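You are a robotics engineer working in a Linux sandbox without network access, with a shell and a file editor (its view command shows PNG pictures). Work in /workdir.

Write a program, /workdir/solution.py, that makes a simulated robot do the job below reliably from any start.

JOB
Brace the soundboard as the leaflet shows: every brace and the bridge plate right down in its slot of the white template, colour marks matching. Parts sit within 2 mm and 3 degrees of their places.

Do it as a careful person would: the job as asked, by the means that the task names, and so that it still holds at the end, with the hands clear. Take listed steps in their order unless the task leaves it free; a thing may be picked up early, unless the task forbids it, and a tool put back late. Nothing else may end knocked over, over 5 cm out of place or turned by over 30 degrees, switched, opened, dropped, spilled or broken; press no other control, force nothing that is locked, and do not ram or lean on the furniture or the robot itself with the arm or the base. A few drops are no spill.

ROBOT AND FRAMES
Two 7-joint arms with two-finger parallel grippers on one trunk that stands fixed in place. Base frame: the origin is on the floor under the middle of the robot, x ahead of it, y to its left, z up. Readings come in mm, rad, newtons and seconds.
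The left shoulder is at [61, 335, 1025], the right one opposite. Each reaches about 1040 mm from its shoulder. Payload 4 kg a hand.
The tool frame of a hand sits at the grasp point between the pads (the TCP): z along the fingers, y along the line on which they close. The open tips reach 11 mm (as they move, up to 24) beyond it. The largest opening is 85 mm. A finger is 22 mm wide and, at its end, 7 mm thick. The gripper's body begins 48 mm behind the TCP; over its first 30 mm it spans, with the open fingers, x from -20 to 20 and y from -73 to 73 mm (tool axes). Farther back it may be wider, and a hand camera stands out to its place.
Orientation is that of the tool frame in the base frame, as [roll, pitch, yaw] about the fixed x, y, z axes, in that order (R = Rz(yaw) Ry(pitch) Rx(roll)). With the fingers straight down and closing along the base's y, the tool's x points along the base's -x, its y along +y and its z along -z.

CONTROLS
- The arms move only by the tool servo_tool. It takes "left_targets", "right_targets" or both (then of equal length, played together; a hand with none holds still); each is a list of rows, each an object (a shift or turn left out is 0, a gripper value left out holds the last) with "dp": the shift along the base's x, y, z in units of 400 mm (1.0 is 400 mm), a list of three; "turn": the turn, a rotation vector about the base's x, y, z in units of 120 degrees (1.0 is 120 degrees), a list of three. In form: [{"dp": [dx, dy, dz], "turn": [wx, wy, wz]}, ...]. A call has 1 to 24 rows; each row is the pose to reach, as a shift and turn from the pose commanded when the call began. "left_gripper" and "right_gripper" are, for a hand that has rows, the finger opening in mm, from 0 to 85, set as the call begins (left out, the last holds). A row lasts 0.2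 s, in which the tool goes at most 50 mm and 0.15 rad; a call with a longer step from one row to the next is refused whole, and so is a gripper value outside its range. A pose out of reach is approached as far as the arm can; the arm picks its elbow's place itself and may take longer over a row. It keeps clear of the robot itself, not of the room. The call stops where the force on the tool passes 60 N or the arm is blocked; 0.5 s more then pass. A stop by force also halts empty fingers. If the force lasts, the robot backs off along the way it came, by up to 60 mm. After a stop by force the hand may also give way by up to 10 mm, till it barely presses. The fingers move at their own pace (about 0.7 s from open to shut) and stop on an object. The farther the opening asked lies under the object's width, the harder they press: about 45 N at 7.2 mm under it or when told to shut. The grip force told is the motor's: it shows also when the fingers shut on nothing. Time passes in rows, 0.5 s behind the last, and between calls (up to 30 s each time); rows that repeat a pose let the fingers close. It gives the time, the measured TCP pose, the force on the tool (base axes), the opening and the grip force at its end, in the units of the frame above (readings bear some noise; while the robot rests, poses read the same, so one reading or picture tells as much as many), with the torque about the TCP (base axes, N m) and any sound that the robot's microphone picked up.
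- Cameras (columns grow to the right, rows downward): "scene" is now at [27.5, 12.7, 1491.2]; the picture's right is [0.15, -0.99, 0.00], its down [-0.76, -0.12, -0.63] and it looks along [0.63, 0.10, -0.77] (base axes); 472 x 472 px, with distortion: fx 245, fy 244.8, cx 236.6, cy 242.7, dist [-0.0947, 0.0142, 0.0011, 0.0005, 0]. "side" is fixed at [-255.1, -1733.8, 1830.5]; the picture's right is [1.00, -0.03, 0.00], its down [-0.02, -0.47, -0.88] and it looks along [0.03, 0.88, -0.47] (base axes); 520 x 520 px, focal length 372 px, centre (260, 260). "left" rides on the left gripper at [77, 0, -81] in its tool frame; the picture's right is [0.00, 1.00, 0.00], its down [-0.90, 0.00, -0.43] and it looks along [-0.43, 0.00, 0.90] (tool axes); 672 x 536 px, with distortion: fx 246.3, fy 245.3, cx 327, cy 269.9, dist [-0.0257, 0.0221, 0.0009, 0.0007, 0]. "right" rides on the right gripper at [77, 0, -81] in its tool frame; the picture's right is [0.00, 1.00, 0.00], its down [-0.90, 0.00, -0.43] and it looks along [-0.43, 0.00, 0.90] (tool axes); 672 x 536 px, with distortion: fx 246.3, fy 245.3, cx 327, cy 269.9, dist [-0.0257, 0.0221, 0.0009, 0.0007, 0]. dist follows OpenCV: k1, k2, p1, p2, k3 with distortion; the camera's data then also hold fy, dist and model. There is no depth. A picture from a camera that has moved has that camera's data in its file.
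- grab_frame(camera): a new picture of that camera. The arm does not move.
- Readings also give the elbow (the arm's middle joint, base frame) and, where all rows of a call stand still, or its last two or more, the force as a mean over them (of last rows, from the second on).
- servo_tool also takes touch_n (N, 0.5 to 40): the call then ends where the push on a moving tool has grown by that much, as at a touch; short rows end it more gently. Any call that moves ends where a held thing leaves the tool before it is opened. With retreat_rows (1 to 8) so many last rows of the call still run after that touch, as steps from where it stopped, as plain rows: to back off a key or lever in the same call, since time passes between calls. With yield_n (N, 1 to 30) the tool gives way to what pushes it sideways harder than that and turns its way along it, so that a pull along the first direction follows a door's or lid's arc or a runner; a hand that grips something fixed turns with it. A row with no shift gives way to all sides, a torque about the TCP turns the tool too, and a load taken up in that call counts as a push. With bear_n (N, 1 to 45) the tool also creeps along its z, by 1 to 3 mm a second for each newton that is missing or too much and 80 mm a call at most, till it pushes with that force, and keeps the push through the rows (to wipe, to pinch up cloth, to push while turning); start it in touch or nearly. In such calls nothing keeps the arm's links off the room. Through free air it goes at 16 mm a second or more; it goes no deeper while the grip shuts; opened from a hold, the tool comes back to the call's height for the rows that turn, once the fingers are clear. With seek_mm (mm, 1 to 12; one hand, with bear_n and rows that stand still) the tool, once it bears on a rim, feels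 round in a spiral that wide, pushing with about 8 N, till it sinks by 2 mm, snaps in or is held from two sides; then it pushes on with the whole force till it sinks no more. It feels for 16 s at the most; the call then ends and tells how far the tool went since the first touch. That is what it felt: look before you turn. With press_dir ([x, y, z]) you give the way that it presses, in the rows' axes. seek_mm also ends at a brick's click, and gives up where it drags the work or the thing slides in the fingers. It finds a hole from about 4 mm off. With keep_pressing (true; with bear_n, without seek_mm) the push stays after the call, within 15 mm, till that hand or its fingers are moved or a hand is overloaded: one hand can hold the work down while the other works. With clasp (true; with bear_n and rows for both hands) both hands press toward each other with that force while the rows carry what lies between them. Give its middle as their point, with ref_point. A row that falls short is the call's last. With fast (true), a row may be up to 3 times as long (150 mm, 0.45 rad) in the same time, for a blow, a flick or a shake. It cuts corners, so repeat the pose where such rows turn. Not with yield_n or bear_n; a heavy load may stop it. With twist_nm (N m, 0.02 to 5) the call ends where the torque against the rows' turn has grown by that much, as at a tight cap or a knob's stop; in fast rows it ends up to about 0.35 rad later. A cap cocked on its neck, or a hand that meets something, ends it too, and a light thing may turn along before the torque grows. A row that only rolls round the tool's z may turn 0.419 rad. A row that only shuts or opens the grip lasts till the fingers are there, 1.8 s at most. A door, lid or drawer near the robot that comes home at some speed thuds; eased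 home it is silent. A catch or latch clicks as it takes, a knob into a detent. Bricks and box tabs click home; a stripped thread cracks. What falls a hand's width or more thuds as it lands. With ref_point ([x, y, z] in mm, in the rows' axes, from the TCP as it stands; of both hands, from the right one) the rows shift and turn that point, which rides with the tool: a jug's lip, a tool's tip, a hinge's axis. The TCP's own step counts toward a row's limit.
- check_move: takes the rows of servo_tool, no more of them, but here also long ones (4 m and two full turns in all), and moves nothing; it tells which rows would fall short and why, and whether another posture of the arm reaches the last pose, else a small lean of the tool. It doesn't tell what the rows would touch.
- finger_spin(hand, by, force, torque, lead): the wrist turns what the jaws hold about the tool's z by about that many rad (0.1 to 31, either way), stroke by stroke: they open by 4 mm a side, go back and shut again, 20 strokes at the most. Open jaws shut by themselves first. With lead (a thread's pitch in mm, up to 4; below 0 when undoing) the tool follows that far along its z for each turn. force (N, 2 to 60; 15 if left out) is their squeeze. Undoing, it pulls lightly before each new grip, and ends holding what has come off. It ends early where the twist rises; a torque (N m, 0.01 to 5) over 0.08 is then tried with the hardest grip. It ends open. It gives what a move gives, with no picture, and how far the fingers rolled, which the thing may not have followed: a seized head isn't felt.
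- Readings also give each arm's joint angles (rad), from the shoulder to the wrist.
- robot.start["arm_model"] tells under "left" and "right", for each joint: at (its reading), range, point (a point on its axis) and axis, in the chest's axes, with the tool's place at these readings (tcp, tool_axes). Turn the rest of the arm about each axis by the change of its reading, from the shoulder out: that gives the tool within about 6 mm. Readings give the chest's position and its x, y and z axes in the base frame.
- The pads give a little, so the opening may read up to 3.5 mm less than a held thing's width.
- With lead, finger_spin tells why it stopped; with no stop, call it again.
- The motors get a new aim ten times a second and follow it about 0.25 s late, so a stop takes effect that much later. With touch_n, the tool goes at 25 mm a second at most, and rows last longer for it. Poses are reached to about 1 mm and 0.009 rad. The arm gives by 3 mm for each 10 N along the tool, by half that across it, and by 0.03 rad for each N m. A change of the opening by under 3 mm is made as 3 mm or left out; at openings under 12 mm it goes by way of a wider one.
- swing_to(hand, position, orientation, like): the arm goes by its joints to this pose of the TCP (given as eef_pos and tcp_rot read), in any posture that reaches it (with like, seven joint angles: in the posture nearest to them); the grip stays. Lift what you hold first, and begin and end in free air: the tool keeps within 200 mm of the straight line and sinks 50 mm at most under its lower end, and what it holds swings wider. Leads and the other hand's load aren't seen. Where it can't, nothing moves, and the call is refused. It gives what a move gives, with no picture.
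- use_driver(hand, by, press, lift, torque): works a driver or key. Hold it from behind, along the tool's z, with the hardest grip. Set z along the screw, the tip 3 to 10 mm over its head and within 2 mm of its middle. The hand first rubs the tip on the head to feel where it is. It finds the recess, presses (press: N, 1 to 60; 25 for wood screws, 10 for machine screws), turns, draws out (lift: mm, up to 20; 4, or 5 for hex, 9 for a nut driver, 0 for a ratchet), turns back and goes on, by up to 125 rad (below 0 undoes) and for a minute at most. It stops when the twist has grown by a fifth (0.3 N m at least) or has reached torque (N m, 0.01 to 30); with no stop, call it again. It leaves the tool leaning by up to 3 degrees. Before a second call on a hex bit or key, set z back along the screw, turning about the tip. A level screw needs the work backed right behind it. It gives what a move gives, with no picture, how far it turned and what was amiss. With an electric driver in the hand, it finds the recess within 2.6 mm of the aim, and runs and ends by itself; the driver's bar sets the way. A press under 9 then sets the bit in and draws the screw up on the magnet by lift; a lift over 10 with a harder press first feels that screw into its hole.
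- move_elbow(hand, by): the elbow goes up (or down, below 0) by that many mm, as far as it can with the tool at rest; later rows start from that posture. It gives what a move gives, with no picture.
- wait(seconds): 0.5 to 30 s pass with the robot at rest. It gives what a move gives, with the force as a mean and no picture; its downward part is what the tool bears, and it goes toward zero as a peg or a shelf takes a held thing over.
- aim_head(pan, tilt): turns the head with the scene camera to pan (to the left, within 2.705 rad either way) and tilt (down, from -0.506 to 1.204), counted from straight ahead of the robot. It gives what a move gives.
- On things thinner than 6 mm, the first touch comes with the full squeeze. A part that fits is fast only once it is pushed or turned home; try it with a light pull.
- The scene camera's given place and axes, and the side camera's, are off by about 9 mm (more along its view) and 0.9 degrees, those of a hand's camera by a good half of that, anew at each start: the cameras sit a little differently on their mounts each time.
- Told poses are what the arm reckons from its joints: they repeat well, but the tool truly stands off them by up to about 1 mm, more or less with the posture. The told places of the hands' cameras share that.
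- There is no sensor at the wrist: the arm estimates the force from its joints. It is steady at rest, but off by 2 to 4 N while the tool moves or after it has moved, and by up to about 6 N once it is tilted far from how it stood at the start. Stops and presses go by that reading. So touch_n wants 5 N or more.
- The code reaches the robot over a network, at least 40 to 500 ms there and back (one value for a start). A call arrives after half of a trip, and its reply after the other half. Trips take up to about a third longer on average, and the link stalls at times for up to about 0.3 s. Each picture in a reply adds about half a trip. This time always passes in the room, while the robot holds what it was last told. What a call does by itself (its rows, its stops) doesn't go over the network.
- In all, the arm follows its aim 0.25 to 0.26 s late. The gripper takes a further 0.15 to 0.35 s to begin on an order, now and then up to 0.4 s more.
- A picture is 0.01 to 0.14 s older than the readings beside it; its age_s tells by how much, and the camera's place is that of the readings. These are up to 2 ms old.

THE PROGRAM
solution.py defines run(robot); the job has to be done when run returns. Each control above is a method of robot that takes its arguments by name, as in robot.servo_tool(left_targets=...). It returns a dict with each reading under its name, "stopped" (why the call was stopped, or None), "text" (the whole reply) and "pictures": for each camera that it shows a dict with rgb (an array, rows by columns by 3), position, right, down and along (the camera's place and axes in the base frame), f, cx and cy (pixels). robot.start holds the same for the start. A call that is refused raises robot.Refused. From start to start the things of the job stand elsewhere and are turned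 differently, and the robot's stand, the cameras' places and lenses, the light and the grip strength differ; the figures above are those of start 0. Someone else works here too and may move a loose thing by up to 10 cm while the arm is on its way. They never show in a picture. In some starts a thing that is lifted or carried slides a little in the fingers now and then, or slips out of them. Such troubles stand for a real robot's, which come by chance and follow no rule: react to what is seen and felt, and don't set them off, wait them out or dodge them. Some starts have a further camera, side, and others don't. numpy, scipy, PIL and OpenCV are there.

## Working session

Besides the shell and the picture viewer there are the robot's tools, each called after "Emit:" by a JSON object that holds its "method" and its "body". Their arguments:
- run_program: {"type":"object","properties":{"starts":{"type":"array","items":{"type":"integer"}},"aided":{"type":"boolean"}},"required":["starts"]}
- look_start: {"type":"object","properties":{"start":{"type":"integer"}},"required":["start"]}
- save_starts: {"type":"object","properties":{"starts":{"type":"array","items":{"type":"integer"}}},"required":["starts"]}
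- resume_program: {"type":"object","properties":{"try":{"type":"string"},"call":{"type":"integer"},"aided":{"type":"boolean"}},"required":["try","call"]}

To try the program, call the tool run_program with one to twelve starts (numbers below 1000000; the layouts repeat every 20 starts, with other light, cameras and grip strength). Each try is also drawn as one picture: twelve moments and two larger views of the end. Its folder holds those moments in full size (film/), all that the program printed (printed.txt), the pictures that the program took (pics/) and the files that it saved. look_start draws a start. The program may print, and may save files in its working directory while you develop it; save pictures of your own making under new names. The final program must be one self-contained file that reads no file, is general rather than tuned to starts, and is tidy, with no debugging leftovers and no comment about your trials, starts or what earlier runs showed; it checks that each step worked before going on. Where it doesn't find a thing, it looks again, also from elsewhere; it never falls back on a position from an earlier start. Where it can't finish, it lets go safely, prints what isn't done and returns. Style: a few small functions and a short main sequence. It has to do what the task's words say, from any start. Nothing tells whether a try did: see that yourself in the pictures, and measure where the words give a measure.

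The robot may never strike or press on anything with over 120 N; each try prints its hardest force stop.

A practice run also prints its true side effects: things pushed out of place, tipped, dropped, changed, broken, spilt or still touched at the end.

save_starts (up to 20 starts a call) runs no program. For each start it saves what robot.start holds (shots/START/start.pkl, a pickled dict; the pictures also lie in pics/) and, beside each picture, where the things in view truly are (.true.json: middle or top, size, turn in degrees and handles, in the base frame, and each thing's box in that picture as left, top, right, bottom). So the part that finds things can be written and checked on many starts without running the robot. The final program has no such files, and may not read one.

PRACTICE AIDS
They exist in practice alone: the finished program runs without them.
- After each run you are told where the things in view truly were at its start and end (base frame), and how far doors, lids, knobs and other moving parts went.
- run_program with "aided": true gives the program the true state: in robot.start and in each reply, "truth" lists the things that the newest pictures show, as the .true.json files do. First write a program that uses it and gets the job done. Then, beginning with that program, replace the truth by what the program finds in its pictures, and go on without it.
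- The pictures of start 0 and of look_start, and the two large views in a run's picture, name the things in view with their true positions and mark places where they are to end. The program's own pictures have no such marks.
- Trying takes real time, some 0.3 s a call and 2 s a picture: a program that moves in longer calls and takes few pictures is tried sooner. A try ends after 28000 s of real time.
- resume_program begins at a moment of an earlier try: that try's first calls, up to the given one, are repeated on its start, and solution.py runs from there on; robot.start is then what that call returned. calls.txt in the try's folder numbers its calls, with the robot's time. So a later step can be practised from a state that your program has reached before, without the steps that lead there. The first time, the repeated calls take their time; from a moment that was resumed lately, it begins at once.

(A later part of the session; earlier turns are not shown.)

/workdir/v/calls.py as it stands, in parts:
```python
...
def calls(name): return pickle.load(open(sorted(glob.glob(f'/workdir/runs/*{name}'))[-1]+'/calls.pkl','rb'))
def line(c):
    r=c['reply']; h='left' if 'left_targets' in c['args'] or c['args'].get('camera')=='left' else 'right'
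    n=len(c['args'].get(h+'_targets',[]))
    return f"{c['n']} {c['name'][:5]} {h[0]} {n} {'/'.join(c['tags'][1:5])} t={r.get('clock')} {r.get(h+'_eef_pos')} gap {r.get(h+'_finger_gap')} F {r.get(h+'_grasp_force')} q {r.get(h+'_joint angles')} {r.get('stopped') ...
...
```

```bash
cd /workdir; cat src/60_job.py
```

```text
# ---------------------------------------------------------------- planning a grip

Grip = namedtuple("Grip", "cost hand tool opening")

# Ways to set the fingers on a part: where on it, and how turned to it.
BY_THE_MIDDLE = [at(), at(yaw=np.pi)]
BY_THE_ENDS = [at(yaw=np.pi / 2), at(yaw=-np.pi / 2)]
BY_AN_EDGE = [at(y=aside) @ way for aside in range(-12, 13, 3) for way in BY_THE_MIDDLE + BY_THE_ENDS]


def tips_on(part, way, pitch=0.0):
    """The hand's pose in the part's frame; the camera is on the part's -x side unless turned."""
    tips = at(-np.clip(40 * pitch, -8, 8), 0, part.bite + 11 * abs(np.sin(pitch)), pitch=pitch)
    return way @ tips @ at(z=FINGER_TIP) @ DOWN


def fingertip(tool):
    """How high the lower corner of the fingertips is."""
    return moved(tool, [(-11, 0, FINGER_TIP), (11, 0, FINGER_TIP)])[:, 2].min()


def span(part, tool):
    """How wide the part is between the fingers."""
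    return abs(tool[0, 1]) * part.length + abs(tool[1, 1]) * part.width


def headroom(bench, thing, tool, opening):
    """By how much the fingers, opened that far around the thing, clear whatever else is under them."""
    outside = (0, 0), (3.5, 0), (7, 0), (11, 10), (16, 22)
    points = moved(tool, [(x, side * (opening / 2 + y), FINGER_TIP - back)
                          for x, side, (y, back) in product((-11, -5.5, 0, 5.5, 11), (1, -1), outside)])
    return (points[:, 2] - bench.ground(points, thing)).min()


def approaches(bench, hands, thing, ways=BY_THE_MIDDLE):
    """The poses in which a hand reaches the part in one of these ways; upright and clear of the leaflet is best."""
    for hand, way, pitch in product(hands, ways, np.radians(np.arange(-40, 46, 5))):
        tool = tips_on(thing.part, way, pitch)
        if hand.reaches(thing.pose @ tool):
            ahead = moved(thing.pose @ tool, CAMERA)[0] - bench.board[0, 3]
            cost = 400 * abs(pitch) + 3 * max(ahead - 130, 0) + 0.5 * hand.stretch(thing.pose @ tool)[0]
            yield Grip(cost + abs(way[0, 3]) + 3 * abs(way[1, 3]), hand, tool, 0)


def grips(bench, hands, thing, ways=BY_THE_MIDDLE):
    """The approaches that leave room for the open fingers, lifted as far as that takes."""
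    part, pose = thing
    for (cost, hand, tool, _), slack in product(approaches(bench, hands, thing, ways), (12, 6)):
        width, by_the_ends = span(part, tool), abs(tool[0, 1])
        lift = max(0.6 - headroom(bench, thing, pose @ tool, width + slack), 0)
        if part.bite + lift < 0.6 * np.interp(abs(moved(tool, (0, width / 2, FINGER_TIP))[0]), *part.roof.T):
            cost += 30 * lift + 60 * (slack < 12) + 120 * by_the_ends
            yield Grip(cost, hand, raised(tool, lift - TIP_RETREAT * by_the_ends), width + slack)


def touches(bench, hands, thing, ways):
    """The approaches that set the shut fingertips on top of the part; it costs more if they meet something else."""
    part, pose = thing
    for cost, hand, tool, _ in approaches(bench, hands, thing, ways):
        top = raised(tool, part.height - part.bite)
        _, y, z = moved(top, list(product((-11, 11), (-7, 7), [FINGER_TIP]))).T
        if max(y[z < part.height + 0.1].min(), -y[z < part.height + 0.1].max()) < part.width / 2 - 2:
            yield Grip(cost + 60 * max(1 - headroom(bench, thing, pose @ top, 2), 0), hand, top, 0)


def insertions(bench, hands, thing):
    """The ways to take a part that stands properly straight to an empty slot: cost, grip, slot number and seat."""
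    part = thing.part
    if part is PLATE or part is part.kind and bench.on_table(thing.pose):
        for grip, (index, seat) in product(grips(bench, hands, thing), bench.seats(part)):
            camera, other = moved(grip.tool, CAMERA), hands[grip.hand is hands[0]]
            if grip.hand.reaches(bench.board @ seat @ grip.tool) and (part.mark is None or camera[0] < 0):
                outside = np.linalg.norm(moved(seat, camera)[:2])
                yield grip.cost + 0.3 * outside - 0.4 * other.stretch(bench.board @ seat @ DOWN)[0], grip, index, seat


def cheapest(options):
    return min(options, key=lambda option: option[0], default=None)


def roomier(bench, part, pose):
    """The nearest pose to which the part can slide and where the fingers have room for it."""
    foot = np.vstack(np.linspace(part.footprint, np.roll(part.footprint, 1, axis=0), 12)) * (0.9, 0.7, 1)
    limit = max(TABLE_ROOM[0] - 30, abs((pose - bench.board)[0, 3]))
    for x, y in sorted(product(range(-100, 101, 4), repeat=2), key=lambda shift: np.hypot(shift[0], 2 * shift[1])):
        goal = bench.settled(part, at(*pose[:3, 3], heading(pose)) @ at(x, y))
        way = [moved(pose, foot) + (goal - pose)[:3, 3] * (share, share, 0) for share in (0.25, 0.5, 0.75, 1)]
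        way = np.vstack(way + [moved(goal, foot)])
        if np.hypot(x, y) > 6 and abs((goal - bench.board)[0, 3]) < limit and (bench.ground(way) < way[:, 2] + 3).all():
            room = min(headroom(bench, None, goal @ tips_on(part, at(along)), part.width + 14) for along in (-9, 9))
            if room > (part.bite - 1 if part is PLATE else -2):
                return goal
    raise Trouble(f"there is no room to grip the {part.name}")


def free_spot(bench, hands, hand, shape, held):
    """The nearest place on the table where the hand can set down what it holds, and from where that can go in."""
    middle = bench.board[:2, 3]
    spots = [at(*middle + (x, y), bench.table, yaw)
             for x, y, yaw in product((-172, -140, -70, 0, 70), range(-400, 401, 20), np.arange(4) * np.pi / 2)]
    spots.sort(key=lambda spot: np.linalg.norm((spot - hand.aim)[:3, 3]) + 40 * abs(hand.twist(spot @ held)))
    for margin, spot in product((25, 11), spots):
        steps = np.linspace(-1, 1, 41) * (shape.length / 2 + margin), np.linspace(-margin, margin, 11), [0]
        around = moved(spot, list(product(*steps)))
        if (np.abs(around[:, :2] - middle) < TABLE_ROOM).all() and bench.ground(around).max() < bench.table + 1:
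            if hand.reaches(spot @ held) and any(insertions(bench, hands, Thing(shape.kind, spot))):
                return spot
    raise Trouble(f"there is no free place for the {shape.name}")


def rubbing(along, across, turn, height):
    """Small shifts and turns that cover this range, to feel for a slot with."""
    return [at(along * np.sin(0.66 * row), across * np.sin(1.65 * row), height, turn * np.sin(0.99 * row))
            for row in range(20)]


def check_grip(hand, part, held):
    if not hand.holds(span(part, held)):
        raise Trouble(f"the {part.name} is not between the fingers")


def offset(part, pose, goal):
    """How far the part's foot is, at the most, from standing right over the goal."""
    return np.abs(moved(inverse(goal) @ pose, part.footprint) - part.footprint)[:, :2].max()


# ---------------------------------------------------------------- the job

class Job:
    """Both hands at the bench; `hand` is the one at work."""

    def __init__(self, robot):
        self.hands = Hand(robot, "right"), Hand(robot, "left")
        self.hand, self.bench, self.chance = self.hands[0], None, np.random.default_rng()

    def other(self):
        return self.hands[self.hand is self.hands[0]]

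    def use(self, hand):
        self.hand = hand
        self.other().park()
        if hand.awkward():
            hand.park()

    def travel(self, goal, height, gap=None, radius=100):
        """Move over the work, keeping what the hand sweeps through clear of the leaflet behind the board."""
        board = self.bench.board
        self.hand.travel(goal, board[2, 3] + height, gap, board[0, 3] + 175 - max(radius, 100))

    def persist(self, step, tries):
        """Repeat `step(attempt)` until it returns something; after each trouble the hand lets go."""
        for attempt in range(tries):
            try:
                result = step(attempt)
                if result is not None:
                    return result
            except Trouble as trouble:
                print(f"Trouble: {trouble}.")
                self.hand.let_go()
        raise Stuck("no try was left")

    def set_up(self, hand, afresh):
        """Calibrate this hand on the board; returns the board's pose."""
        self.use(hand)
        return calibrate(hand, find_board(hand) if afresh or self.bench is None else self.bench.board)

    def get_ready(self):
        for hand in self.hands:
            board = self.persist(lambda attempt: self.set_up(hand, attempt > 0), 4)
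            self.bench = self.bench or Bench(board)
            with suppress(Trouble):
                self.take_stock(hand.side, 270)

    def take_stock(self, side, height):
        """Note the parts that stand on this side of the board."""
        kinds = [part for part in dict(JOB) if self.bench.empty(part)]
        self.bench.learn(self.survey(kinds, self.bench.board[:3, 3] + (30, 350 * side + 15, 0), height, False))

    def views(self, middle, height):
        """Three pictures of the table around this point, taken by the nearer hand."""
        self.use(min(self.hands, key=lambda hand: np.linalg.norm(middle - hand.shoulder) - 100 * (hand is self.hand)))
        hand, views = self.hand, []
        for ahead, aside in ((50, 20), (-50, 20), (0, -60)):
            self.travel(hand.vantage(middle + (ahead, aside * hand.side, 0), height, np.pi / 2 * hand.side), 120, gap=0)
            views.append(hand.look())
        return views

    def survey(self, kinds, middle, height, fallen=True):
        """Look around this point for parts of these kinds that are not known so far."""
        bench = self.bench
        middle = np.array([min(middle[0], bench.board[0, 3] + 110), middle[1], bench.table])
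        things = spot(self.views(middle, height), middle, bench, kinds, fallen)
        trays = [Thing(TRAY, raised(pose, -TRAY_HEIGHT)) for part, pose in things if bench.on_tray(part, pose)]
        bench.trays = trays or bench.trays
        return things

    def search(self, part):
        """Look for the missing parts of this kind, first where the hand was last; a closer look confirms each."""
        bench, hand = self.bench, self.hand
        areas = [(hand.tool[:3, 3], 210), (bench.board[:3, 3], 260)]
        areas += [(bench.board[:3, 3] + (x, y * side, 0), height) for x, y, height in ((30, 350, 270), (-90, 230, 220))
                  for side in (hand.side, -hand.side)]
        for middle, height in areas:
            if (missing := len(bench.empty(part)) - len(bench.known(part))) > 0:
                for _, pose in self.survey([part], middle + self.chance.uniform(-25, 25, 3), height)[:missing]:
                    outside = pose[:3, 3] + 45 * unit((pose - bench.board)[:3, 3])
                    closer = self.survey([part], outside, 140 + 0.4 * part.length)
                    bench.learn([thing for thing in closer if close(thing.pose, pose, 30, 4)][:1])

    def find(self, part):
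        """The loose parts of this kind; missing ones are searched for."""
        bench = self.bench
        for _ in range(3):
            self.search(part)
            if bench.known(part):
                return bench.known(part)
            bench.loose = []
            for side in (self.hand.side, -self.hand.side):
                self.take_stock(side, self.chance.uniform(210, 290))
        raise Stuck(f"the {part.name} was not found")

    def locate(self, thing, grip):
        """Look at the part from ever closer; returns its pose, with the open fingers right over it."""
        (part, pose), hand, views = thing, self.hand, []
        spread = np.multiply(self.bench.freedom(part, pose), (1, 1, 1, 0.02, 1, 1))
        self.travel(hand.vantage(pose[:3, 3], 130, heading(pose @ grip.tool)), 90, grip.opening)
        for scale, reaches in ((1, (8, 6, 4, 3, 2, 2)), (0.5, (6, 4, 3, 2, 2))):
            views.append(hand.look())
            pose, share, _ = fit(part, pose, views, spread * scale, reaches)
            if share < 0.8 * self.bench.clearness(*thing):
                raise Trouble(f"the {part.name} is no longer where it was seen")
            hand.go(raised(pose @ grip.tool, part.height + 12))
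        if part is PLATE:
            hand.set_gap(0)
            if not hand.feel_down(25):
                raise Trouble(f"the {part.name} was not felt")
            felt = (hand.tool - pose @ grip.tool)[2, 3] + fingertip(grip.tool) - part.height
            hand.go(raised(pose @ grip.tool, part.height + 12))
            hand.set_gap(grip.opening)
            pose = fit(part, raised(pose, felt), views, spread * (0.5, 0.5, 0.02, 0.5, 0.5, 0.5)).pose
        return pose

    def take_up(self, thing, grip):
        """Begin to work on this part: from here on it is not known where it is. Returns the hand."""
        self.bench.forget(thing)
        if grip is None:
            raise Trouble(f"the {thing.part.name} is out of reach")
        self.use(grip.hand)
        return grip.hand

    def pick(self, thing, grip):
        """Take the part; returns the hand's pose in the part's frame."""
        part, hand = thing.part, self.take_up(thing, grip)
        pose = self.locate(thing, grip)
        hand.go(pose @ grip.tool, step=6)
        if part is PLATE and fingertip(grip.tool) > -1.5:
            hand.feel_down(4)
        hand.grip(span(part, grip.tool))
        view = hand.look()
        check_grip(hand, part, grip.tool)
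        return inverse(fit(part, pose, [view], (0.3, 2, 0.1, 0.01, 0.002, 0.02)).pose) @ hand.tool

    def hover(self, part, held, seat):
        """Bring the held part close over its slot; returns `held` as it is now, for the part may have slid."""
        hand, bench = self.hand, self.bench
        for _ in range(3):
            goal = bench.board @ seat
            self.travel(raised(goal @ held, SLOT_DEPTH + 20), held[2, 3] + 20, radius=part.length / 2)
            view = hand.look()
            if close(goal, self.sight_board(view) @ seat, 5, 0.03):
                break
        check_grip(hand, part, held)
        expected = hand.tool @ inverse(held)
        pose, share, _ = fit(part, expected, [view], (1, 0.03, 2, 0.001, 0.004, 0.0005), (8, 6, 4, 3, 2, 2))
        if share > part.clear and (pose - expected)[2, 3] < -1.5:
            held = inverse(pose) @ hand.tool
        height = max(6.5 if part is BLUE else 3, 1.5 - fingertip(held))
        hand.go(raised(bench.board @ seat @ held, SLOT_DEPTH + height), step=6)
        self.sight_board(hand.look())
        return held

    def sight_board(self, view):
        """Take the board's pose from this picture."""
        board = see_board(view, self.bench.board)
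        if board is None:
            raise Trouble("the board is not to be seen")
        self.bench.board = board
        return board

    def lower_plate(self, held, goal):
        """Steer the plate right over its slot, as low as the fingertips allow; it drops in when they open."""
        hand, height = self.hand, SLOT_DEPTH + 1 - min(fingertip(held), 0)
        aim = raised(goal @ held, height)
        for _ in range(12):
            hand.play([goal @ at(1, 1, 2, 0.02) @ inverse(goal) @ aim] * 2 + [aim])
            hand.rest()
            error = inverse(goal) @ hand.tool @ inverse(held)
            if offset(PLATE, error, np.eye(4)) < 0.35:
                break
            aim = goal @ at(-0.6 * error[0, 3], -0.6 * error[1, 3], 0, -0.6 * heading(error)) @ inverse(goal) @ aim

    def lower_brace(self, part, held, goal):
        """Set the brace down, and feel about with it until it sinks into the slot."""
        hand = self.hand
        hand.slide(raised(goal @ held, -3), 1.5, touch_n=12)
        for along, across in ((1.8, 1.2), (2.6, 1.5), (3.4, 1.8)):
            hand.rest()
            height = (inverse(goal) @ hand.tool @ inverse(held))[2, 3]
            if height < 3.0:
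                break
            hand.play([goal @ rub @ held for rub in rubbing(along, across, 2 * across / part.length, height - 5)])

    def press_home(self, part, held, seat):
        """Press on the released part with the shut fingers, rub it in if need be, and feel that it is right down."""
        hand = self.hand
        hand.go(raised(self.bench.board @ seat @ held, part.height - fingertip(held) + 15), step=10)
        goal = self.sight_board(hand.look()) @ seat
        top = raised(held, part.height - fingertip(held))
        hand.play([raised(goal @ top, 12)] * 4, 0)
        for along, across in ((2, 1.2), (3.5, 2.5), (0, 0)):
            hand.go(raised(goal @ top, 7), step=4)
            touched = hand.feel_down(14)
            hand.rest()
            height = (hand.tool - goal @ top)[2, 3]
            if not touched or height < 0.9 or height > 5 or not along:
                break
            hand.play([goal @ rub @ top for rub in rubbing(along, across * (part is PLATE), 0, height - 2.5)])
        hand.go(raised(goal @ top, 15), step=10)
        if not touched or not -2.5 < height < 0.9:
            raise Trouble(f"the {part.name} is not right down in its slot")
        self.check_seat(part, seat)

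    def check_seat(self, part, seat):
        """See that the part stands straight in its slot, now that the fingers are off it."""
        view = self.hand.look()
        goal = self.sight_board(view) @ seat
        pose, _, exactness = fit(part, goal, [view], (0.3, 3, 0.3, 0.02, 0.002, 0.02), (8, 6, 4, 3, 2, 2))
        if offset(part, pose, goal) > 1.8 or exactness < (0.2 if part is PLATE else 0.5):
            raise Trouble(f"the {part.name} does not stand straight in its slot")

    def insert(self, thing, grip, seat):
        part = thing.part
        held = self.hover(part, self.pick(thing, grip), seat)
        if part is PLATE:
            self.lower_plate(held, self.bench.board @ seat)
        else:
            self.lower_brace(part, held, self.bench.board @ seat)
        self.hand.set_gap(part.width + 7)
        self.press_home(part, held, seat)

    def hand_over(self, shape, held):
        """Pass a brace that was taken on its side to the other hand, which gets it the right way up."""
        part, giver, taker = shape.kind, self.hand, self.other()
        held = inverse(shape.frame) @ held
        side, along = np.sign(held[1, 3]), held[0, 3]
        pose = at(*self.bench.board[:3, 3] + (-20, 0, 60), np.pi * (side != giver.side), roll=side * np.pi / 4)
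        taken = tips_on(part, at(along - 26 * np.sign(along), yaw=np.pi * (side == giver.side)))
        self.travel(at(*(pose @ held)[:3, 3], heading(pose @ held)) @ DOWN, 85, radius=part.length / 2)
        giver.go(pose @ held, step=25)
        taker.travel(pose @ raised(taken, 120), 900, part.width + 14)
        taker.slide(pose @ raised(taken, 30), 20)
        if not taker.slide(pose @ taken, 8):
            taker.grip(part.width)
        taker.rest()
        keeper, leaver = (taker, giver) if taker.holds(part.width) else (giver, taker)
        leaver.set_gap(30)
        leaver.slide(leaver.aim @ at(z=-100), 15)
        self.use(keeper)
        check_grip(taker, part, taken)
        return taken

    def lay_out(self, thing):
        """Move a part that is not fit to go straight to its slot to a free spot, standing it up if the grip allows."""
        bench, shape = self.bench, thing.part
        ways = [at(x) @ way for x in np.arange(-7.5, 8) * 13 for way in BY_THE_MIDDLE if abs(x) < shape.roof[0, 0] + 4]
        grip = cheapest(grips(bench, self.hands, thing, ways + BY_THE_ENDS * (shape.kind is SHORT)))
        if grip is None:
            return self.make_room(thing)
        held = self.pick(thing, grip)
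        self.hand.go(raised(self.hand.aim, 25))
        if shape is not shape.kind and abs(held[1, 1]) > 0.5 and fingertip(held) < 3.5:
            shape, held = shape.kind, self.hand_over(shape, held)
        spot = free_spot(bench, self.hands, self.hand, shape, held)
        self.travel(raised(spot @ held, 10), held[2, 3] + 30, radius=shape.length / 2)
        self.hand.feel_down(20)
        self.hand.set_gap(span(shape, held) + 12)
        self.hand.go(raised(self.hand.aim, 30))
        bench.loose.append(Thing(shape, spot))

    def make_room(self, thing):
        self.bench.forget(thing)
        self.drag(thing, roomier(self.bench, *thing), BY_AN_EDGE)

    def drag(self, thing, goal, ways=BY_THE_MIDDLE):
        """Slide the part toward `goal` under the shut fingertips; returns how the hand stood to it."""
        pose, grip = thing.pose, cheapest(touches(self.bench, self.hands, thing, ways))
        hand, turn = self.take_up(thing, grip), wrapped(heading(goal) - heading(pose))
        self.travel(raised(pose @ grip.tool, 12), 70, gap=0)
        hand.feel_down(20)
        hand.slide(at(*goal[:2, 3], -2, turn) @ at(*-pose[:2, 3]) @ hand.aim, 2)
        hand.go(raised(hand.aim, 20))
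        return grip.tool

    def work_on(self, part, patient):
        """Take the next step toward filling a slot for this kind of part; returns the slot's number once it is filled.

        While `patient`, a part that lies almost in its slot is rubbed in instead of being taken out again.
        """
        bench, plans, almost = self.bench, [], 5 if part is PLATE else 2
        for thing in self.find(part):
            for index, seat in bench.seats(part):
                if patient and thing.part is part and offset(part, thing.pose, bench.board @ seat) < almost:
                    self.press_home(part, self.drag(thing, bench.board @ seat), seat)
                    return index
            plan = cheapest(insertions(bench, self.hands, thing))
            if plan is None:
                return self.lay_out(thing)
            plans.append((plan[0] - 100 * (plan[1].hand is self.hand), thing, *plan[1:]))
        _, thing, grip, index, seat = cheapest(plans)
        self.insert(thing, grip, seat)
        return index

    def fit_part(self, part):
        """Put one part of this kind into a slot, setting right what goes wrong; one that keeps resisting is shifted."""
        def step(attempt):
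            return self.make_room(self.find(part)[-1]) if attempt in (7, 11) else self.work_on(part, attempt % 3 < 2)

        self.bench.filled.append(self.persist(step, 16))

    def inspect(self):
        """Look the board over from high above; returns the numbers of the slots that hold their parts."""
        bench = self.bench
        views = self.views(np.r_[bench.board[:2, 3], bench.table], 260)
        board = self.sight_board(views[0])
        return [index for index in bench.filled if presence(views, board, index) > 0.55]

    def fill_slots(self):
        """Put in what is missing, in the leaflet's order, until a last look shows every slot filled."""
        for _ in range(3):
            for part, _ in JOB:
                if self.bench.empty(part):
                    self.fit_part(part)
            self.bench.filled = self.persist(lambda _: self.inspect(), 3)
            if len(self.bench.filled) == len(JOB):
                return
        raise Stuck("parts do not stay in their slots")


def run(robot):
    job = Job(robot)
    try:
        job.get_ready()
        job.fill_slots()
    except (Trouble, Stuck) as trouble:
        left = [part.name for index, (part, _) in enumerate(JOB) if not job.bench or index not in job.bench.filled]
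        print(f"Stopped, as {trouble}. Not in place: {', '.join(left)}.")
        for hand in (job.hand, job.other()):
            with suppress(Trouble):
                hand.park()
```

```bash
cd /workdir; cat dbg.py; cat v/sum.py; cat v/calls.py; ls runs | tail -30
```

```text
# ---- practice wrapper
import pickle as _pickle, sys as _sys, traceback as _tb
np.set_printoptions(precision=2, suppress=True, linewidth=200)
_LOG = []
def _six(p): return np.r_[p[:3, 3], 1000 * Rotation.from_matrix(p[:3, :3]).as_rotvec()]
_look = Hand.look
def _look2(self):
    self.read(self.robot.wait(seconds=0.5))
    pic = self.robot.grab_frame(camera=self.name)
    truth = pic.get("truth"); pic = pic["pictures"][self.name]
    f = _sys._getframe(1); tags = []
    while f and len(tags) < 4:
        if not f.f_code.co_name.startswith("_"): tags.append(f.f_code.co_name)
        f = f.f_back
    _LOG.append(dict(hand=self.name, pic={k: v for k, v in pic.items() if k != "rgb"}, mount=self.mount, gains=self.gains, tool=self.tool,
                     gap=self.gap, tags=tags, truth=truth, notes={}, call=len(_CALLS)))
    v = View(pic, self.gains, self.mount, self.tool, self.gap); v.index = len(_LOG) - 1
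    return v
Hand.look = _look2
def note(**k): _LOG[-1]["notes"].update(k)
def log(*a, **k):
    with open('log.txt', 'a') as f: print(*a, **k, file=f)
def _caller(n=2):
    f = _sys._getframe(n)
    while f.f_code.co_name.startswith("_"): f = f.f_back
    return f
_fit, _spot, _presence = fit, spot, presence
def _fit2(thing, pose, views, *a):
    out = _fit(thing, pose, views, *a); f = _caller(); name = f.f_code.co_name
    if name in ("locate", "pick", "hover", "check_seat"):
        note(part=thing.name, frame=thing.frame, pose=out.pose, share=out.share); hand = f.f_locals.get("hand")
        if name == "locate": log("  see %.2f" % out.share, _six(inverse(pose) @ out.pose), end="")
        if name == "pick": log("\n ", thing.name, hand.name, "grip %.2f z %.1f gap %.1f F %.0f" % (out.share, pose[2, 3], hand.gap, hand.squeeze), _six(inverse(pose) @ out.pose)[[0, 1, 5]])
        if name == "check_seat": log("  seat %.2f %.2f" % (out.exactness, offset(thing, out.pose, pose)))
        if name == "hover": log("  held %.2f" % out.share, _six(inverse(pose) @ out.pose))
    return out
def _spot2(views, middle, bench, kinds, fallen):
    things = _spot(views, middle, bench, kinds, fallen)
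    note(things=[(t.part.name, t.part.frame, t.pose) for t in things], middle=middle, board=bench.board, filled=list(bench.filled), trays=[t.pose for t in bench.trays], loose=[(t.part.name, t.part.frame, t.pose) for t in bench.loose], kinds=[k.name for k in kinds])
    log("survey", _LOG[-1]["hand"], middle, [(t.part.name[:7] + "~" * (t.part is not t.part.kind), *t.pose[:3, 3].round().astype(int).tolist()) for t in things] if fallen else len(things))
    return things
_PRES = []
def _presence2(views, board, index):
    _PRES.append(_presence(views, board, index)); return _PRES[-1]
fit, spot, presence = _fit2, _spot2, _presence2
def _wrap(cls, name, after=None, before=None):
    inner = getattr(cls, name)
    def _call(self, *a, **k):
        if before: before(self, *a, **k)
        out = inner(self, *a, **k)
        if after: after(self, out, *a, **k)
        return out
    setattr(cls, name, _call)
def _rested(hand, out):
    f = _caller(); v = f.f_locals
    if f.f_code.co_name == "lower_brace": log("   down", _six(inverse(v["goal"]) @ hand.tool @ inverse(v["held"])))
    if f.f_code.co_name == "lower_plate": log("   plate", _six(inverse(v["goal"]) @ hand.tool @ inverse(v["held"])))
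    if f.f_code.co_name == "press_home": log("  felt %.2f" % (hand.tool - v["goal"] @ v["top"])[2, 3])
_wrap(Hand, "rest", _rested)
_wrap(Hand, "let_go", before=lambda hand: log("TROUBLE", _sys.exc_info()[1]))
_wrap(Job, "sight_board", lambda job, board, view: _LOG[view.index]["notes"].update(board=board))
_wrap(Job, "inspect", lambda job, out: (log("inspect", np.array(_PRES)), _PRES.clear()))
_wrap(Job, "lay_out", lambda job, out, thing: log("  laid out"))
_wrap(Job, "drag", before=lambda job, thing, goal, *a: log("  drag", _six(inverse(thing.pose) @ goal)))
_wrap(Job, "hand_over", lambda job, out, *a: log("  over"))
_run = run
class _Proxy:
    def __init__(self, robot): self._robot, self.start, self.Refused, self.n = robot, robot.start, robot.Refused, 0
    def __getattr__(self, name):
        def call(**k):
            r = getattr(self._robot, name)(**k); self.n += 1
            f = _sys._getframe(1); tags = []
            while f and len(tags) < 6:
                if not f.f_code.co_name.startswith("_"): tags.append(f.f_code.co_name)
                f = f.f_back
            _CALLS.append(dict(n=self.n, name=name, args=k, tags=tags, reply={a: b for a, b in r.items() if a != "pictures"}))
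            return r
        return call
_CALLS = []
def run(robot):
    try: _run(_Proxy(robot))
    except Exception: _tb.print_exc(file=_sys.stdout)
    finally: _pickle.dump(_LOG, open("views.pkl", "wb")); _pickle.dump(_CALLS, open("calls.pkl", "wb"))
import sys,glob,re
for d in sorted(glob.glob(f'/workdir/runs/{int(sys.argv[1]):03d}_*{sys.argv[2] if len(sys.argv)>2 else ""}')):
    print('==',d[-12:]); out=[]
    for l in open(d+'/log.txt'):
        l=l.strip()
        if l.startswith('survey'): m=re.match(r'survey (\w)\w+ \[.*?\] (.*)',l); out.append('S'+m[1]+re.sub(r"[' ]|\[\(|\)\]",'',m[2]))
        elif 'TROUBLE' in l: out.append(' '.join(re.findall(r'see (\S+)',l))+' !!'+l.split('TROUBLE ')[1][:70]+'\n  ')
        elif ' grip ' in l: m=re.match(r'(\w+ \w)\w* \w* ?(left|right) grip (\S+) z (\S+)',l); out.append(f'G({m[1]} {m[2][0]} z{m[4][:3]})')
        elif l.startswith('down'): out.append('d'+l.replace('[',' ').split()[3])
        elif 'felt' in l: out.append('f'+l.split()[-1]+';')
        elif l.startswith('inspect'): out.append('I'+str(min(map(float,re.findall(r'[\d.]+',l)))))
        elif l.startswith(('laid','drag','over')): out.append(l.split()[0].upper())
    print('  ',' '.join(out))
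from util import *
def calls(name): return pickle.load(open(sorted(glob.glob(f'/workdir/runs/*{name}'))[-1]+'/calls.pkl','rb'))
def line(c):
    r=c['reply']; h='left' if 'left_targets' in c['args'] or c['args'].get('camera')=='left' else 'right'
    n=len(c['args'].get(h+'_targets',[]))
    return f"{c['n']} {c['name'][:5]} {h[0]} {n} {'/'.join(c['tags'][1:5])} t={r.get('clock')} {r.get(h+'_eef_pos')} gap {r.get(h+'_finger_gap')} F {r.get(h+'_grasp_force')} q {r.get(h+'_joint angles')} {r.get('stopped')}"
if __name__=='__main__':
    C=calls(sys.argv[1])
    for c in C[int(sys.argv[2]):int(sys.argv[3]) if len(sys.argv)>3 else None]: print(line(c))
031_start149
031_start150
031_start151
031_start155
031_start166
032_start141
032_start145
032_start146
032_start148
032_start152
032_start153
032_start154
032_start156
032_start157
032_start158
033_start200
033_start202
033_start203
033_start204
033_start205
033_start206
033_start209
033_start213
033_start215
033_start219
034_start161
034_start167
034_start168
034_start170
034_start171
```

```bash
cd /workdir; head -30 runs/034_start171/log.txt | cut -c1-220; cat v/show.py; cd v; python - <<'E'
from calls import *
C=calls('034_start171')
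for c in C:
    if c['reply'].get('stopped') and 'force' in str(c['reply'].get('stopped')) or 'out of reach' in c['reply'].get('text',''): print(line(c))
E
```

```text
survey right [ 581.69 -252.97  739.76] 6
survey left [581.69 447.03 739.76] 6
  see 0.90 [ 0.43 -0.69 -0.09 -0.    0.13 -3.51]  see 0.82 [-0.06 -0.2  -0.2  -0.    0.04  1.61]  see 0.81 [ 0.06 -0.01 -0.   -0.   -0.01 -0.66]
  bridge plate right grip 0.87 z 756.6 gap 28.2 F 27 [0.03 0.03 2.07]
  held 0.96 [-1.02 -0.01 -1.91  0.03 -6.39  0.09]
   plate [ 0.07  0.94  6.41 -4.05 -3.5   5.19]
   plate [-0.53  0.11  6.61 -2.1  -3.5  -2.65]
   plate [-0.63 -0.44  6.31 -4.06 -3.5   0.19]
   plate [ 0.47  0.5   6.21 -2.09 -3.5   0.54]
   plate [ 0.07 -0.4   6.51 -2.09 -3.5   0.54]
   plate [-0.08 -0.3   6.21 -2.09 -5.5   0.54]
  felt -0.29
  seat 0.63 1.15
  see 1.00 [-0.3  -0.25 -0.01  0.    0.05  0.14]  see 0.48 [-0.   -0.   -0.    0.    0.01 -0.  ]TROUBLE the left arm stopped: it fell short
survey left [518.39 384.95 739.76] [('red cro~', 486, 377, 740)]
survey left [476.41 420.87 739.76] [('red cro~', 486, 377, 741)]
  see 0.99 [-0.4  -0.02 -0.49 -0.    0.15 -0.87]  see 0.99 [0.15 0.12 0.   0.   0.26 0.23]
  red cross brace left grip 1.00 z 740.4 gap 14.7 F 27 [ 0.29  0.19 -0.64]
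  over
  laid out
  see 1.00 [-1.55 -0.51  0.53  0.   -0.04  0.4 ]  see 1.00 [ 0.11 -0.05  0.23  0.   -0.1   0.08]
  red cross brace left grip 1.00 z 740.5 gap 8.0 F 35 [ 0.27 -0.74 -5.03]
  held 0.99 [ 0.06 -0.05  0.34  0.91  0.19  0.98]
   down [ 0.37 -0.08  2.23 -2.51 -1.66 -4.68]
  felt -0.84
  seat 0.97 0.57
  see 0.89 [ 0.69 -0.33  0.02  0.    0.3  -0.58]  see 0.89 [ 0.09 -0.09  0.05 -0.    0.28 -0.04]
  blue cross brace right grip 0.81 z 740.2 gap 8.0 F 34 [-0.22  1.46 -2.54]
  held 0.81 [-0.1  -0.03  0.12  0.36  0.49  0.24]
   down [-0.66 -1.19  6.98  6.53  0.69 -0.1 ]
from util import *
PARTS={p.name:p for p,_ in JOB}
def shape(name,frame):
    p=PARTS[name]
    return p if frame is None or frame[2,2]>.5 else p.lying(int(np.sign(frame[2,1])))
def overlay(r,i,s=1,crop=False):
    e=r.log[i]; n=e['notes']; v=r.view(i); im=cv2.resize(bgr(v),None,fx=s,fy=s,interpolation=cv2.INTER_CUBIC)
    if n.get('board') is not None and not crop and 'things' not in n: im=draw(v,TEMPLATE,n['board'],s,False,im)
    for name,frame,pose in n.get('things',[]): im=draw(v,shape(name,frame),pose,s,False,im)
    if 'pose' in n: im=draw(v,shape(n['part'],n.get('frame')),n['pose'],s,crop,im)
    im=np.ascontiguousarray(im); cv2.putText(im,str(i%len(r.log)),(3,14),0,.5,(255,255,255),1); return im
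if __name__=='__main__':
    r=load(sys.argv[1]); a=sys.argv[2:]
    if not a: print(' '.join(f"{i}:{e['tags'][0][:4]}{'/'+e['notes']['part'][:7] if 'part' in e['notes'] else ''}" for i,e in enumerate(r.log)))
    else:
        crop=a[0]=='c'; sheet([overlay(r,int(i),2 if crop else 1,crop) for i in a[crop:]])
21 servo r 19 play/slide/feel_down/calibrate t=35.2 [551.2, 104.1, 791.0] gap 0.0 F 24.6 q [0.864, 1.08, 0.374, 0.932, -0.354, 1.185, 1.031] stopped in row 11 (right hand): the force on the tool changed by as much as was asked; the commanded pose now lies on the row's line, as far along as the tool got
52 servo l 19 play/slide/feel_down/calibrate t=88.0 [552.1, 103.9, 791.4] gap 0.0 F 28.4 q [0.476, 0.822, 0.086, 1.482, -0.084, 0.843, 1.201] stopped in row 12 (left hand): the force on the tool changed by as much as was asked; the commanded pose now lies on the row's line, as far along as the tool got
79 servo r 17 play/slide/feel_down/locate t=131.3 [796.1, -215.1, 785.1] gap 0.0 F 25.0 q [0.304, 1.339, 1.018, 0.539, -1.133, 1.428, -2.04] stopped in row 11 (right hand): the force on the tool changed by as much as was asked; the commanded pose now lies on the row's line, as far along as the tool got
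113 servo r 10 play/slide/feel_down/press_home t=176.1 [554.8, 136.5, 791.2] gap 0.0 F 25.4 q [0.866, 1.031, 0.129, 1.021, 0.019, 0.965, 2.328] stopped in row 10 (right hand): the force on the tool changed by as much as was asked; the commanded pose now lies on the row's line, as far along as the tool got
130 servo l 10 play/slide/feel_down/let_go t=200.9 [536.7, 377.3, 776.2] gap 20.5 F 0.2 q [-0.396, 0.813, -0.485, 1.724, 0.557, 0.74, 2.782] stopped in row 5 (left hand): the force on the tool changed by as much as was asked; the commanded pose now lies on the row's line, as far along as the tool got
185 servo r 14 play/slide/feel_down/lay_out t=301.6 [380.2, 100.2, 766.8] gap 8.0 F 34.7 q [1.248, 0.906, 0.559, 1.538, -0.581, 0.864, 1.089] stopped in row 10 (right hand): the force on the tool changed by as much as was asked; the commanded pose now lies on the row's line, as far along as the tool got
209 servo l 8 play/slide/lower_brace/insert t=334.3 [531.2, 102.0, 791.7] gap 8.0 F 34.8 q [0.658, 0.805, 0.353, 1.571, -0.347, 0.826, -2.557] stopped in row 8 (left hand): the force on the tool changed by as much as was asked; the commanded pose now lies on the row's line, as far along as the tool got
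217 servo l 10 play/slide/feel_down/press_home t=344.2 [531.5, 102.1, 801.8] gap 0.0 F 24.7 q [0.665, 0.789, 0.365, 1.566, -0.347, 0.848, -2.564] stopped in row 9 (left hand): the force on the tool changed by as much as was asked; the commanded pose now lies on the row's line, as far along as the tool got
243 servo r 10 play/slide/lower_brace/insert t=380.7 [573.3, 103.8, 796.2] gap 8.0 F 35.0 q [0.895, 1.145, 0.583, 0.822, -0.541, 1.292, 0.288] stopped in row 10 (right hand): the force on the tool changed by as much as was asked; the commanded pose now lies on the row's line, as far along as the tool got
253 servo r 10 play/slide/feel_down/press_home t=395.8 [573.3, 101.8, 801.3] gap 0.0 F 28.4 q [0.883, 1.131, 0.56, 0.829, -0.527, 1.29, 0.295] stopped in row 9 (right hand): the force on the tool changed by as much as was asked; the commanded pose now lies on the row's line, as far along as the tool got
279 servo r 7 play/slide/lower_brace/insert t=425.2 [551.8, -58.0, 791.4] gap 12.2 F 29.0 q [0.452, 0.86, -0.086, 1.4, 0.073, 0.881, 2.583] stopped in row 7 (right hand): the force on the tool changed by as much as was asked; the commanded pose now lies on the row's line, as far along as the tool got
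289 servo r 10 play/slide/feel_down/press_home t=440.9 [551.9, -58.9, 802.2] gap 0.0 F 27.9 q [0.445, 0.846, -0.099, 1.388, 0.093, 0.913, 2.564] stopped in row 8 (right hand): the force on the tool changed by as much as was asked; the commanded pose now lies on the row's line, as far along as the tool got
325 servo l 10 play/slide/feel_down/press_home t=491.8 [566.5, 191.6, 800.0] gap 0.0 F 28.1 q [-0.155, 0.937, -0.764, 1.51, 0.714, 1.0, 2.068] stopped in row 9 (left hand): the force on the tool changed by as much as was asked; the commanded pose now lies on the row's line, as far along as the tool got
365 servo l 10 play/slide/feel_down/press_home t=545.6 [525.5, 226.6, 800.1] gap 0.0 F 24.8 q [-0.271, 0.876, -0.822, 1.716, 0.805, 0.913, 1.834] stopped in row 9 (left hand): the force on the tool changed by as much as was asked; the commanded pose now lies on the row's line, as far along as the tool got
401 servo l 10 play/slide/feel_down/press_home t=589.8 [660.5, 128.2, 797.8] gap 0.0 F 24.6 q [0.485, 1.019, 0.382, 1.052, -0.358, 1.134, -2.436] stopped in row 10 (left hand): the force on the tool changed by as much as was asked; the commanded pose now lies on the row's line, as far along as the tool got
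446 servo l 14 play/slide/feel_down/drag t=645.0 [659.9, 130.7, 798.0] gap 0.0 F 27.8 q [0.508, 1.019, 0.442, 1.072, -0.417, 1.129, -2.395] stopped in row 14 (left hand): the force on the tool changed by as much as was asked; the commanded pose now lies on the row's line, as far along as the tool got
454 servo l 10 play/slide/feel_down/press_home t=653.9 [659.7, 128.3, 797.9] gap 0.0 F 28.0 q [0.517, 1.023, 0.449, 1.063, -0.415, 1.136, -2.412] stopped in row 10 (left hand): the force on the tool changed by as much as was asked; the commanded pose now lies on the row's line, as far along as the tool got
489 servo r 10 play/slide/feel_down/press_home t=699.8 [602.5, -20.3, 797.4] gap 0.0 F 27.7 q [0.653, 0.995, 0.298, 1.091, -0.272, 1.101, 0.826] stopped in row 10 (right hand): the force on the tool changed by as much as was asked; the commanded pose now lies on the row's line, as far along as the tool got
522 servo r 10 play/slide/feel_down/press_home t=739.1 [622.8, 94.4, 797.2] gap 0.0 F 25.4 q [0.649, 1.225, 0.019, 0.539, -0.016, 1.377, 1.679] stopped in row 10 (right hand): the force on the tool changed by as much as was asked; the commanded pose now lies on the row's line, as far along as the tool got
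594 servo l 20 play/slide/feel_down/let_go t=844.9 [538.0, 93.9, 803.2] gap 12.2 F 23.3 q [-0.592, 1.285, -1.15, 1.738, 0.545, 0.531, 2.66] stopped in row 13 (left hand): the force on the tool changed by as much as was asked; the commanded pose now lies on the row's line, as far along as the tool got
619 servo l 14 play/slide/feel_down/drag t=877.4 [519.7, 74.1, 802.8] gap 0.0 F 28.1 q [0.442, 0.721, -0.344, 1.861, 1.08, 0.586, 1.375] stopped in row 10 (left hand): the force on the tool changed by as much as was asked; the commanded pose now lies on the row's line, as far along as the tool got
741 servo l 20 play/slide/feel_down/let_go t=1016.9 [508.3, 73.8, 793.1] gap 6.4 F 33.0 q [0.213, 0.845, -0.562, 1.609, 0.639, 0.846, 1.951] stopped in row 4 (left hand): the force on the tool changed by as much as was asked; the commanded pose now lies on the row's line, as far along as the tool got
1019 servo l 14 play/slide/feel_down/lay_out t=1341.1 [405.4, 321.2, 774.7] gap 0.0 F 25.2 q [0.07, 0.578, 0.063, 2.192, -0.087, 0.372, 0.066] stopped in row 4 (left hand): the force on the tool passed its limit at 60 N (the readings are from after the stop); the commanded pose is now the measured one
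```

```bash
cd /workdir/v; python - <<'E'
from calls import *
C=calls('034_start171')
for c in C[118:134]: print(line(c)[:230], c['reply'].get('left_contact_force'))
print(C[127]['reply']['text'][:1500])
for c in C[1000:1022]: print(line(c)[:200])
E
python show.py 034_start171 | cut -c1-600
```

```text
119 servo r 20 play/go/travel/park t=186.6 [420.3, -469.4, 999.1] gap 0.0 F 28.4 q [0.133, 0.244, 0.62, 1.777, -0.14, 1.15, 2.306] None [-0.6, 1.1, -0.3]
120 servo r 3 play/go/travel/park t=187.8 [400.6, -560.3, 1008.9] gap 0.0 F 28.5 q [-0.096, 0.318, 0.681, 1.665, -0.216, 1.239, 2.396] None [-1.1, 1.1, -0.3]
121 servo l 12 play/go/travel/travel t=191.5 [585.7, 371.0, 870.2] gap 19.8 F 0.0 q [-0.339, 0.73, -0.45, 1.464, 0.349, 1.023, 2.969] None [-1.5, 1.8, -0.3]
122 wait r 0 pick/insert/work_on/step t=192.6 [400.6, -560.3, 1009.0] gap 0.0 F 28.1 q [-0.094, 0.314, 0.681, 1.667, -0.213, 1.236, 2.395] None [-1.5, 1.8, -0.3]
123 grab_ l 0 pick/insert/work_on/step t=None None gap None F None q None None None
124 servo l 3 play/go/locate/pick t=194.6 [535.4, 370.8, 793.7] gap 19.8 F 0.1 q [-0.41, 0.784, -0.513, 1.721, 0.522, 0.773, 2.803] None [-0.2, 1.6, -0.4]
125 wait r 0 pick/insert/work_on/step t=195.7 [400.6, -560.3, 1009.0] gap 0.0 F 28.6 q [-0.094, 0.314, 0.681, 1.667, -0.213, 1.236, 2.395] None [-0.1, 1.6, -0.4]
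126 grab_ l 0 pick/insert/work_on/step t=None None gap None F None q None None None
127 servo l 1 play/go/locate/pick t=196.6 [535.5, 370.9, 793.9] gap 19.8 F 0.1 q [-0.41, 0.782, -0.513, 1.721, 0.52, 0.773, 2.803] None [-0.1, 1.5, -0.3]
128 servo l 5 play/go/pick/insert t=198.4 [536.2, 374.7, 778.1] gap 21.8 F 3.5 q [-0.396, 0.812, -0.49, 1.723, 0.548, 0.745, 2.786] None [-5.7, 6.4, 20.1]
129 wait r 0 rest/let_go/persist/fit_part t=199.4 [399.7, -560.4, 1009.3] gap 0.0 F 28.1 q [-0.094, 0.314, 0.681, 1.667, -0.213, 1.236, 2.395] None [-5.8, 6.4, 20.6]
130 servo l 10 play/slide/feel_down/let_go t=200.9 [536.7, 377.3, 776.2] gap 20.5 F 0.2 q [-0.396, 0.813, -0.485, 1.724, 0.557, 0.74, 2.782] stopped in row 5 (left hand): the force on the tool changed by as much as was asked; the  [-0.1, 1.1, -0.5]
131 servo l 1 play/set_gap/let_go/persist t=201.9 [536.9, 377.5, 776.5] gap 32.6 F 0.0 q [-0.396, 0.813, -0.485, 1.724, 0.555, 0.742, 2.782] None [-0.2, 1.0, -0.4]
132 servo l 3 play/slide/let_go/persist t=203.1 [536.2, 377.5, 816.9] gap 32.6 F 0.1 q [-0.426, 0.745, -0.534, 1.702, 0.513, 0.833, 2.817] None [-0.8, 1.5, -0.7]
133 servo l 2 play/go/travel/travel t=204.1 [536.8, 377.3, 886.9] gap 32.6 F 0.2 q [-0.468, 0.644, -0.606, 1.627, 0.442, 1.002, 2.878] None [0.2, 1.5, -0.3]
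134 servo l 12 play/go/travel/travel t=207.0 [569.3, 455.0, 949.0] gap 0.0 F 28.2 q [-0.375, 0.602, -0.229, 1.36, 0.138, 1.197, 1.709] None [-0.5, 0.6, 0.2]
clock: 198.4
left_eef_pos: [536.2, 374.7, 778.1]
left_tcp_rot: [3.13, 0.002, 3.121]
left_contact_force: [-5.7, 6.4, 20.1]
left_wrist_torque: [-0.25, 0.02, 0.21]
left_finger_gap: 21.8
left_grasp_force: 3.5
left_joint angles: [-0.396, 0.812, -0.49, 1.723, 0.548, 0.745, 2.786]
left_elbow: [337.0, 453.1, 1317.1]
right_eef_pos: [400.2, -560.4, 1009.2]
right_tcp_rot: [3.138, -0.005, 1.573]
right_contact_force: [-1.7, 1.2, -1.0]
right_wrist_torque: [-0.25, -0.14, -0.12]
right_finger_gap: 0.0
right_grasp_force: 28.2
right_joint angles: [-0.094, 0.314, 0.681, 1.667, -0.213, 1.236, 2.395]
right_elbow: [193.0, -349.1, 1424.1]
left joints allow a turn about the tool's z of: [0.698, -6.283]
chest position: [-0.3, -0.3, 1024.6]
chest axes: [[1.0, 0.0, 0.0005], [0.0, 1.0, 0.0001], [-0.0005, -0.0001, 1.0]]
head pan, tilt: [0.147, 0.981]
1001 servo l 3 play/go/travel/travel t=1319.3 [481.1, 69.6, 898.5] gap 0.0 F 28.1 q [0.494, 0.585, -0.091, 1.553, 0.059, 1.009, 0.974] None
1002 wait r 0 survey/search/find/work_on t=1320.4 [399.9, -560.5, 1010.4] gap 30.1 F 0.0 q [-0.23, 0.29, 0.482, 1.662, -0.136, 1.223, 2.311] None
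1003 grab_ l 0 survey/search/find/work_on t=None None gap None F None q None None
1004 servo l 12 play/go/travel/travel t=1324.8 [473.9, 80.1, 904.6] gap 17.9 F 0.1 q [0.75, 0.553, 0.325, 1.609, -0.202, 1.009, -0.377] None
1005 wait r 0 pick/lay_out/work_on/step t=1325.8 [399.9, -560.4, 1010.4] gap 30.1 F 0.1 q [-0.23, 0.29, 0.482, 1.662, -0.136, 1.223, 2.311] None
1006 grab_ l 0 pick/lay_out/work_on/step t=None None gap None F None q None None
1007 servo l 9 play/go/locate/pick t=1328.3 [505.3, 81.3, 817.5] gap 17.9 F 0.0 q [1.068, 0.661, 0.536, 2.049, -0.091, 0.12, -0.621] None
1008 wait r 0 pick/lay_out/work_on/step t=1329.3 [399.9, -560.4, 1010.4] gap 30.1 F 0.2 q [-0.23, 0.29, 0.482, 1.662, -0.136, 1.223, 2.311] None
1009 grab_ l 0 pick/lay_out/work_on/step t=None None gap None F None q None None
1010 servo l 1 play/go/locate/pick t=1330.2 [505.4, 80.9, 817.7] gap 17.9 F 0.0 q [1.051, 0.656, 0.52, 2.037, -0.091, 0.141, -0.614] None
1011 servo l 4 play/go/pick/lay_out t=1331.6 [505.5, 80.8, 794.2] gap 17.9 F 0.1 q [1.028, 0.71, 0.489, 2.046, -0.103, 0.079, -0.62] None
1012 servo l 1 play/set_gap/grip/pick t=1332.8 [505.5, 80.8, 794.2] gap 6.1 F 33.0 q [1.028, 0.71, 0.489, 2.046, -0.103, 0.079, -0.62] None
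1013 wait r 0 lay_out/work_on/step/persist t=1333.8 [399.9, -560.4, 1010.4] gap 30.1 F 0.0 q [-0.23, 0.29, 0.482, 1.662, -0.136, 1.223, 2.311] None
1014 grab_ l 0 lay_out/work_on/step/persist t=None None gap None F None q None None
1015 servo l 1 play/go/lay_out/work_on t=1334.7 [505.1, 81.0, 820.1] gap 6.1 F 33.5 q [1.052, 0.651, 0.524, 2.037, -0.093, 0.148, -0.613] None
1016 servo l 1 play/go/travel/travel t=1335.7 [505.4, 80.9, 821.9] gap 6.1 F 32.2 q [1.056, 0.648, 0.527, 2.033, -0.091, 0.154, -0.613] None
1017 servo l 13 play/go/travel/travel t=1338.8 [405.8, 321.5, 822.0] gap 6.1 F 33.1 q [0.082, 0.456, 0.08, 2.154, -0.072, 0.534, 0.056] None
1018 servo l 2 play/go/travel/travel t=1339.8 [405.8, 321.2, 774.9] gap 6.1 F 33.4 q [0.068, 0.578, 0.061, 2.19, -0.089, 0.374, 0.07] None
1019 servo l 14 play/slide/feel_down/lay_out t=1341.1 [405.4, 321.2, 774.7] gap 0.0 F 25.2 q [0.07, 0.578, 0.063, 2.192, -0.087, 0.372, 0.066] stopped in row 4 (left hand): the force on the tool passe
1020 servo l 1 play/set_gap/lay_out/work_on t=1342.3 [404.8, 321.3, 773.7] gap 18.9 F 0.1 q [0.068, 0.581, 0.061, 2.192, -0.087, 0.368, 0.068] None
1021 servo l 1 play/go/lay_out/work_on t=1343.0 [405.1, 321.2, 804.3] gap 18.9 F 0.1 q [0.079, 0.499, 0.075, 2.175, -0.075, 0.466, 0.058] None
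1022 servo l 2 play/go/travel/travel t=1344.2 [405.4, 321.5, 856.9] gap 18.9 F 0.0 q [0.094, 0.374, 0.093, 2.119, -0.054, 0.648, 0.038] None
0:find 1:cali 2:cali 3:cali 4:cali 5:cali 6:view 7:view 8:view 9:cali 10:cali 11:cali 12:cali 13:cali 14:view 15:view 16:view 17:loca/bridge  18:loca/bridge  19:pick/bridge  20:hove/bridge  21:hove 22:pres 23:chec/bridge  24:loca/red cro 25:loca/red cro 26:view 27:view 28:view 29:view 30:view 31:view 32:loca/red cro 33:loca/red cro 34:pick/red cro 35:loca/red cro 36:loca/red cro 37:pick/red cro 38:hove/red cro 39:hove 40:pres 41:chec/red cro 42:loca/blue cr 43:loca/blue cr 44:pick/blue cr 45:hove/blue cr 46:hove 47:pres 48:chec/blue cr 49:loca/thick u 50:loca/thick u 51:pick/thick u 52:hove/th
```

```bash
cd /workdir/v; python show.py 034_start171 24 25 26 29
```

```text
(no output)
```

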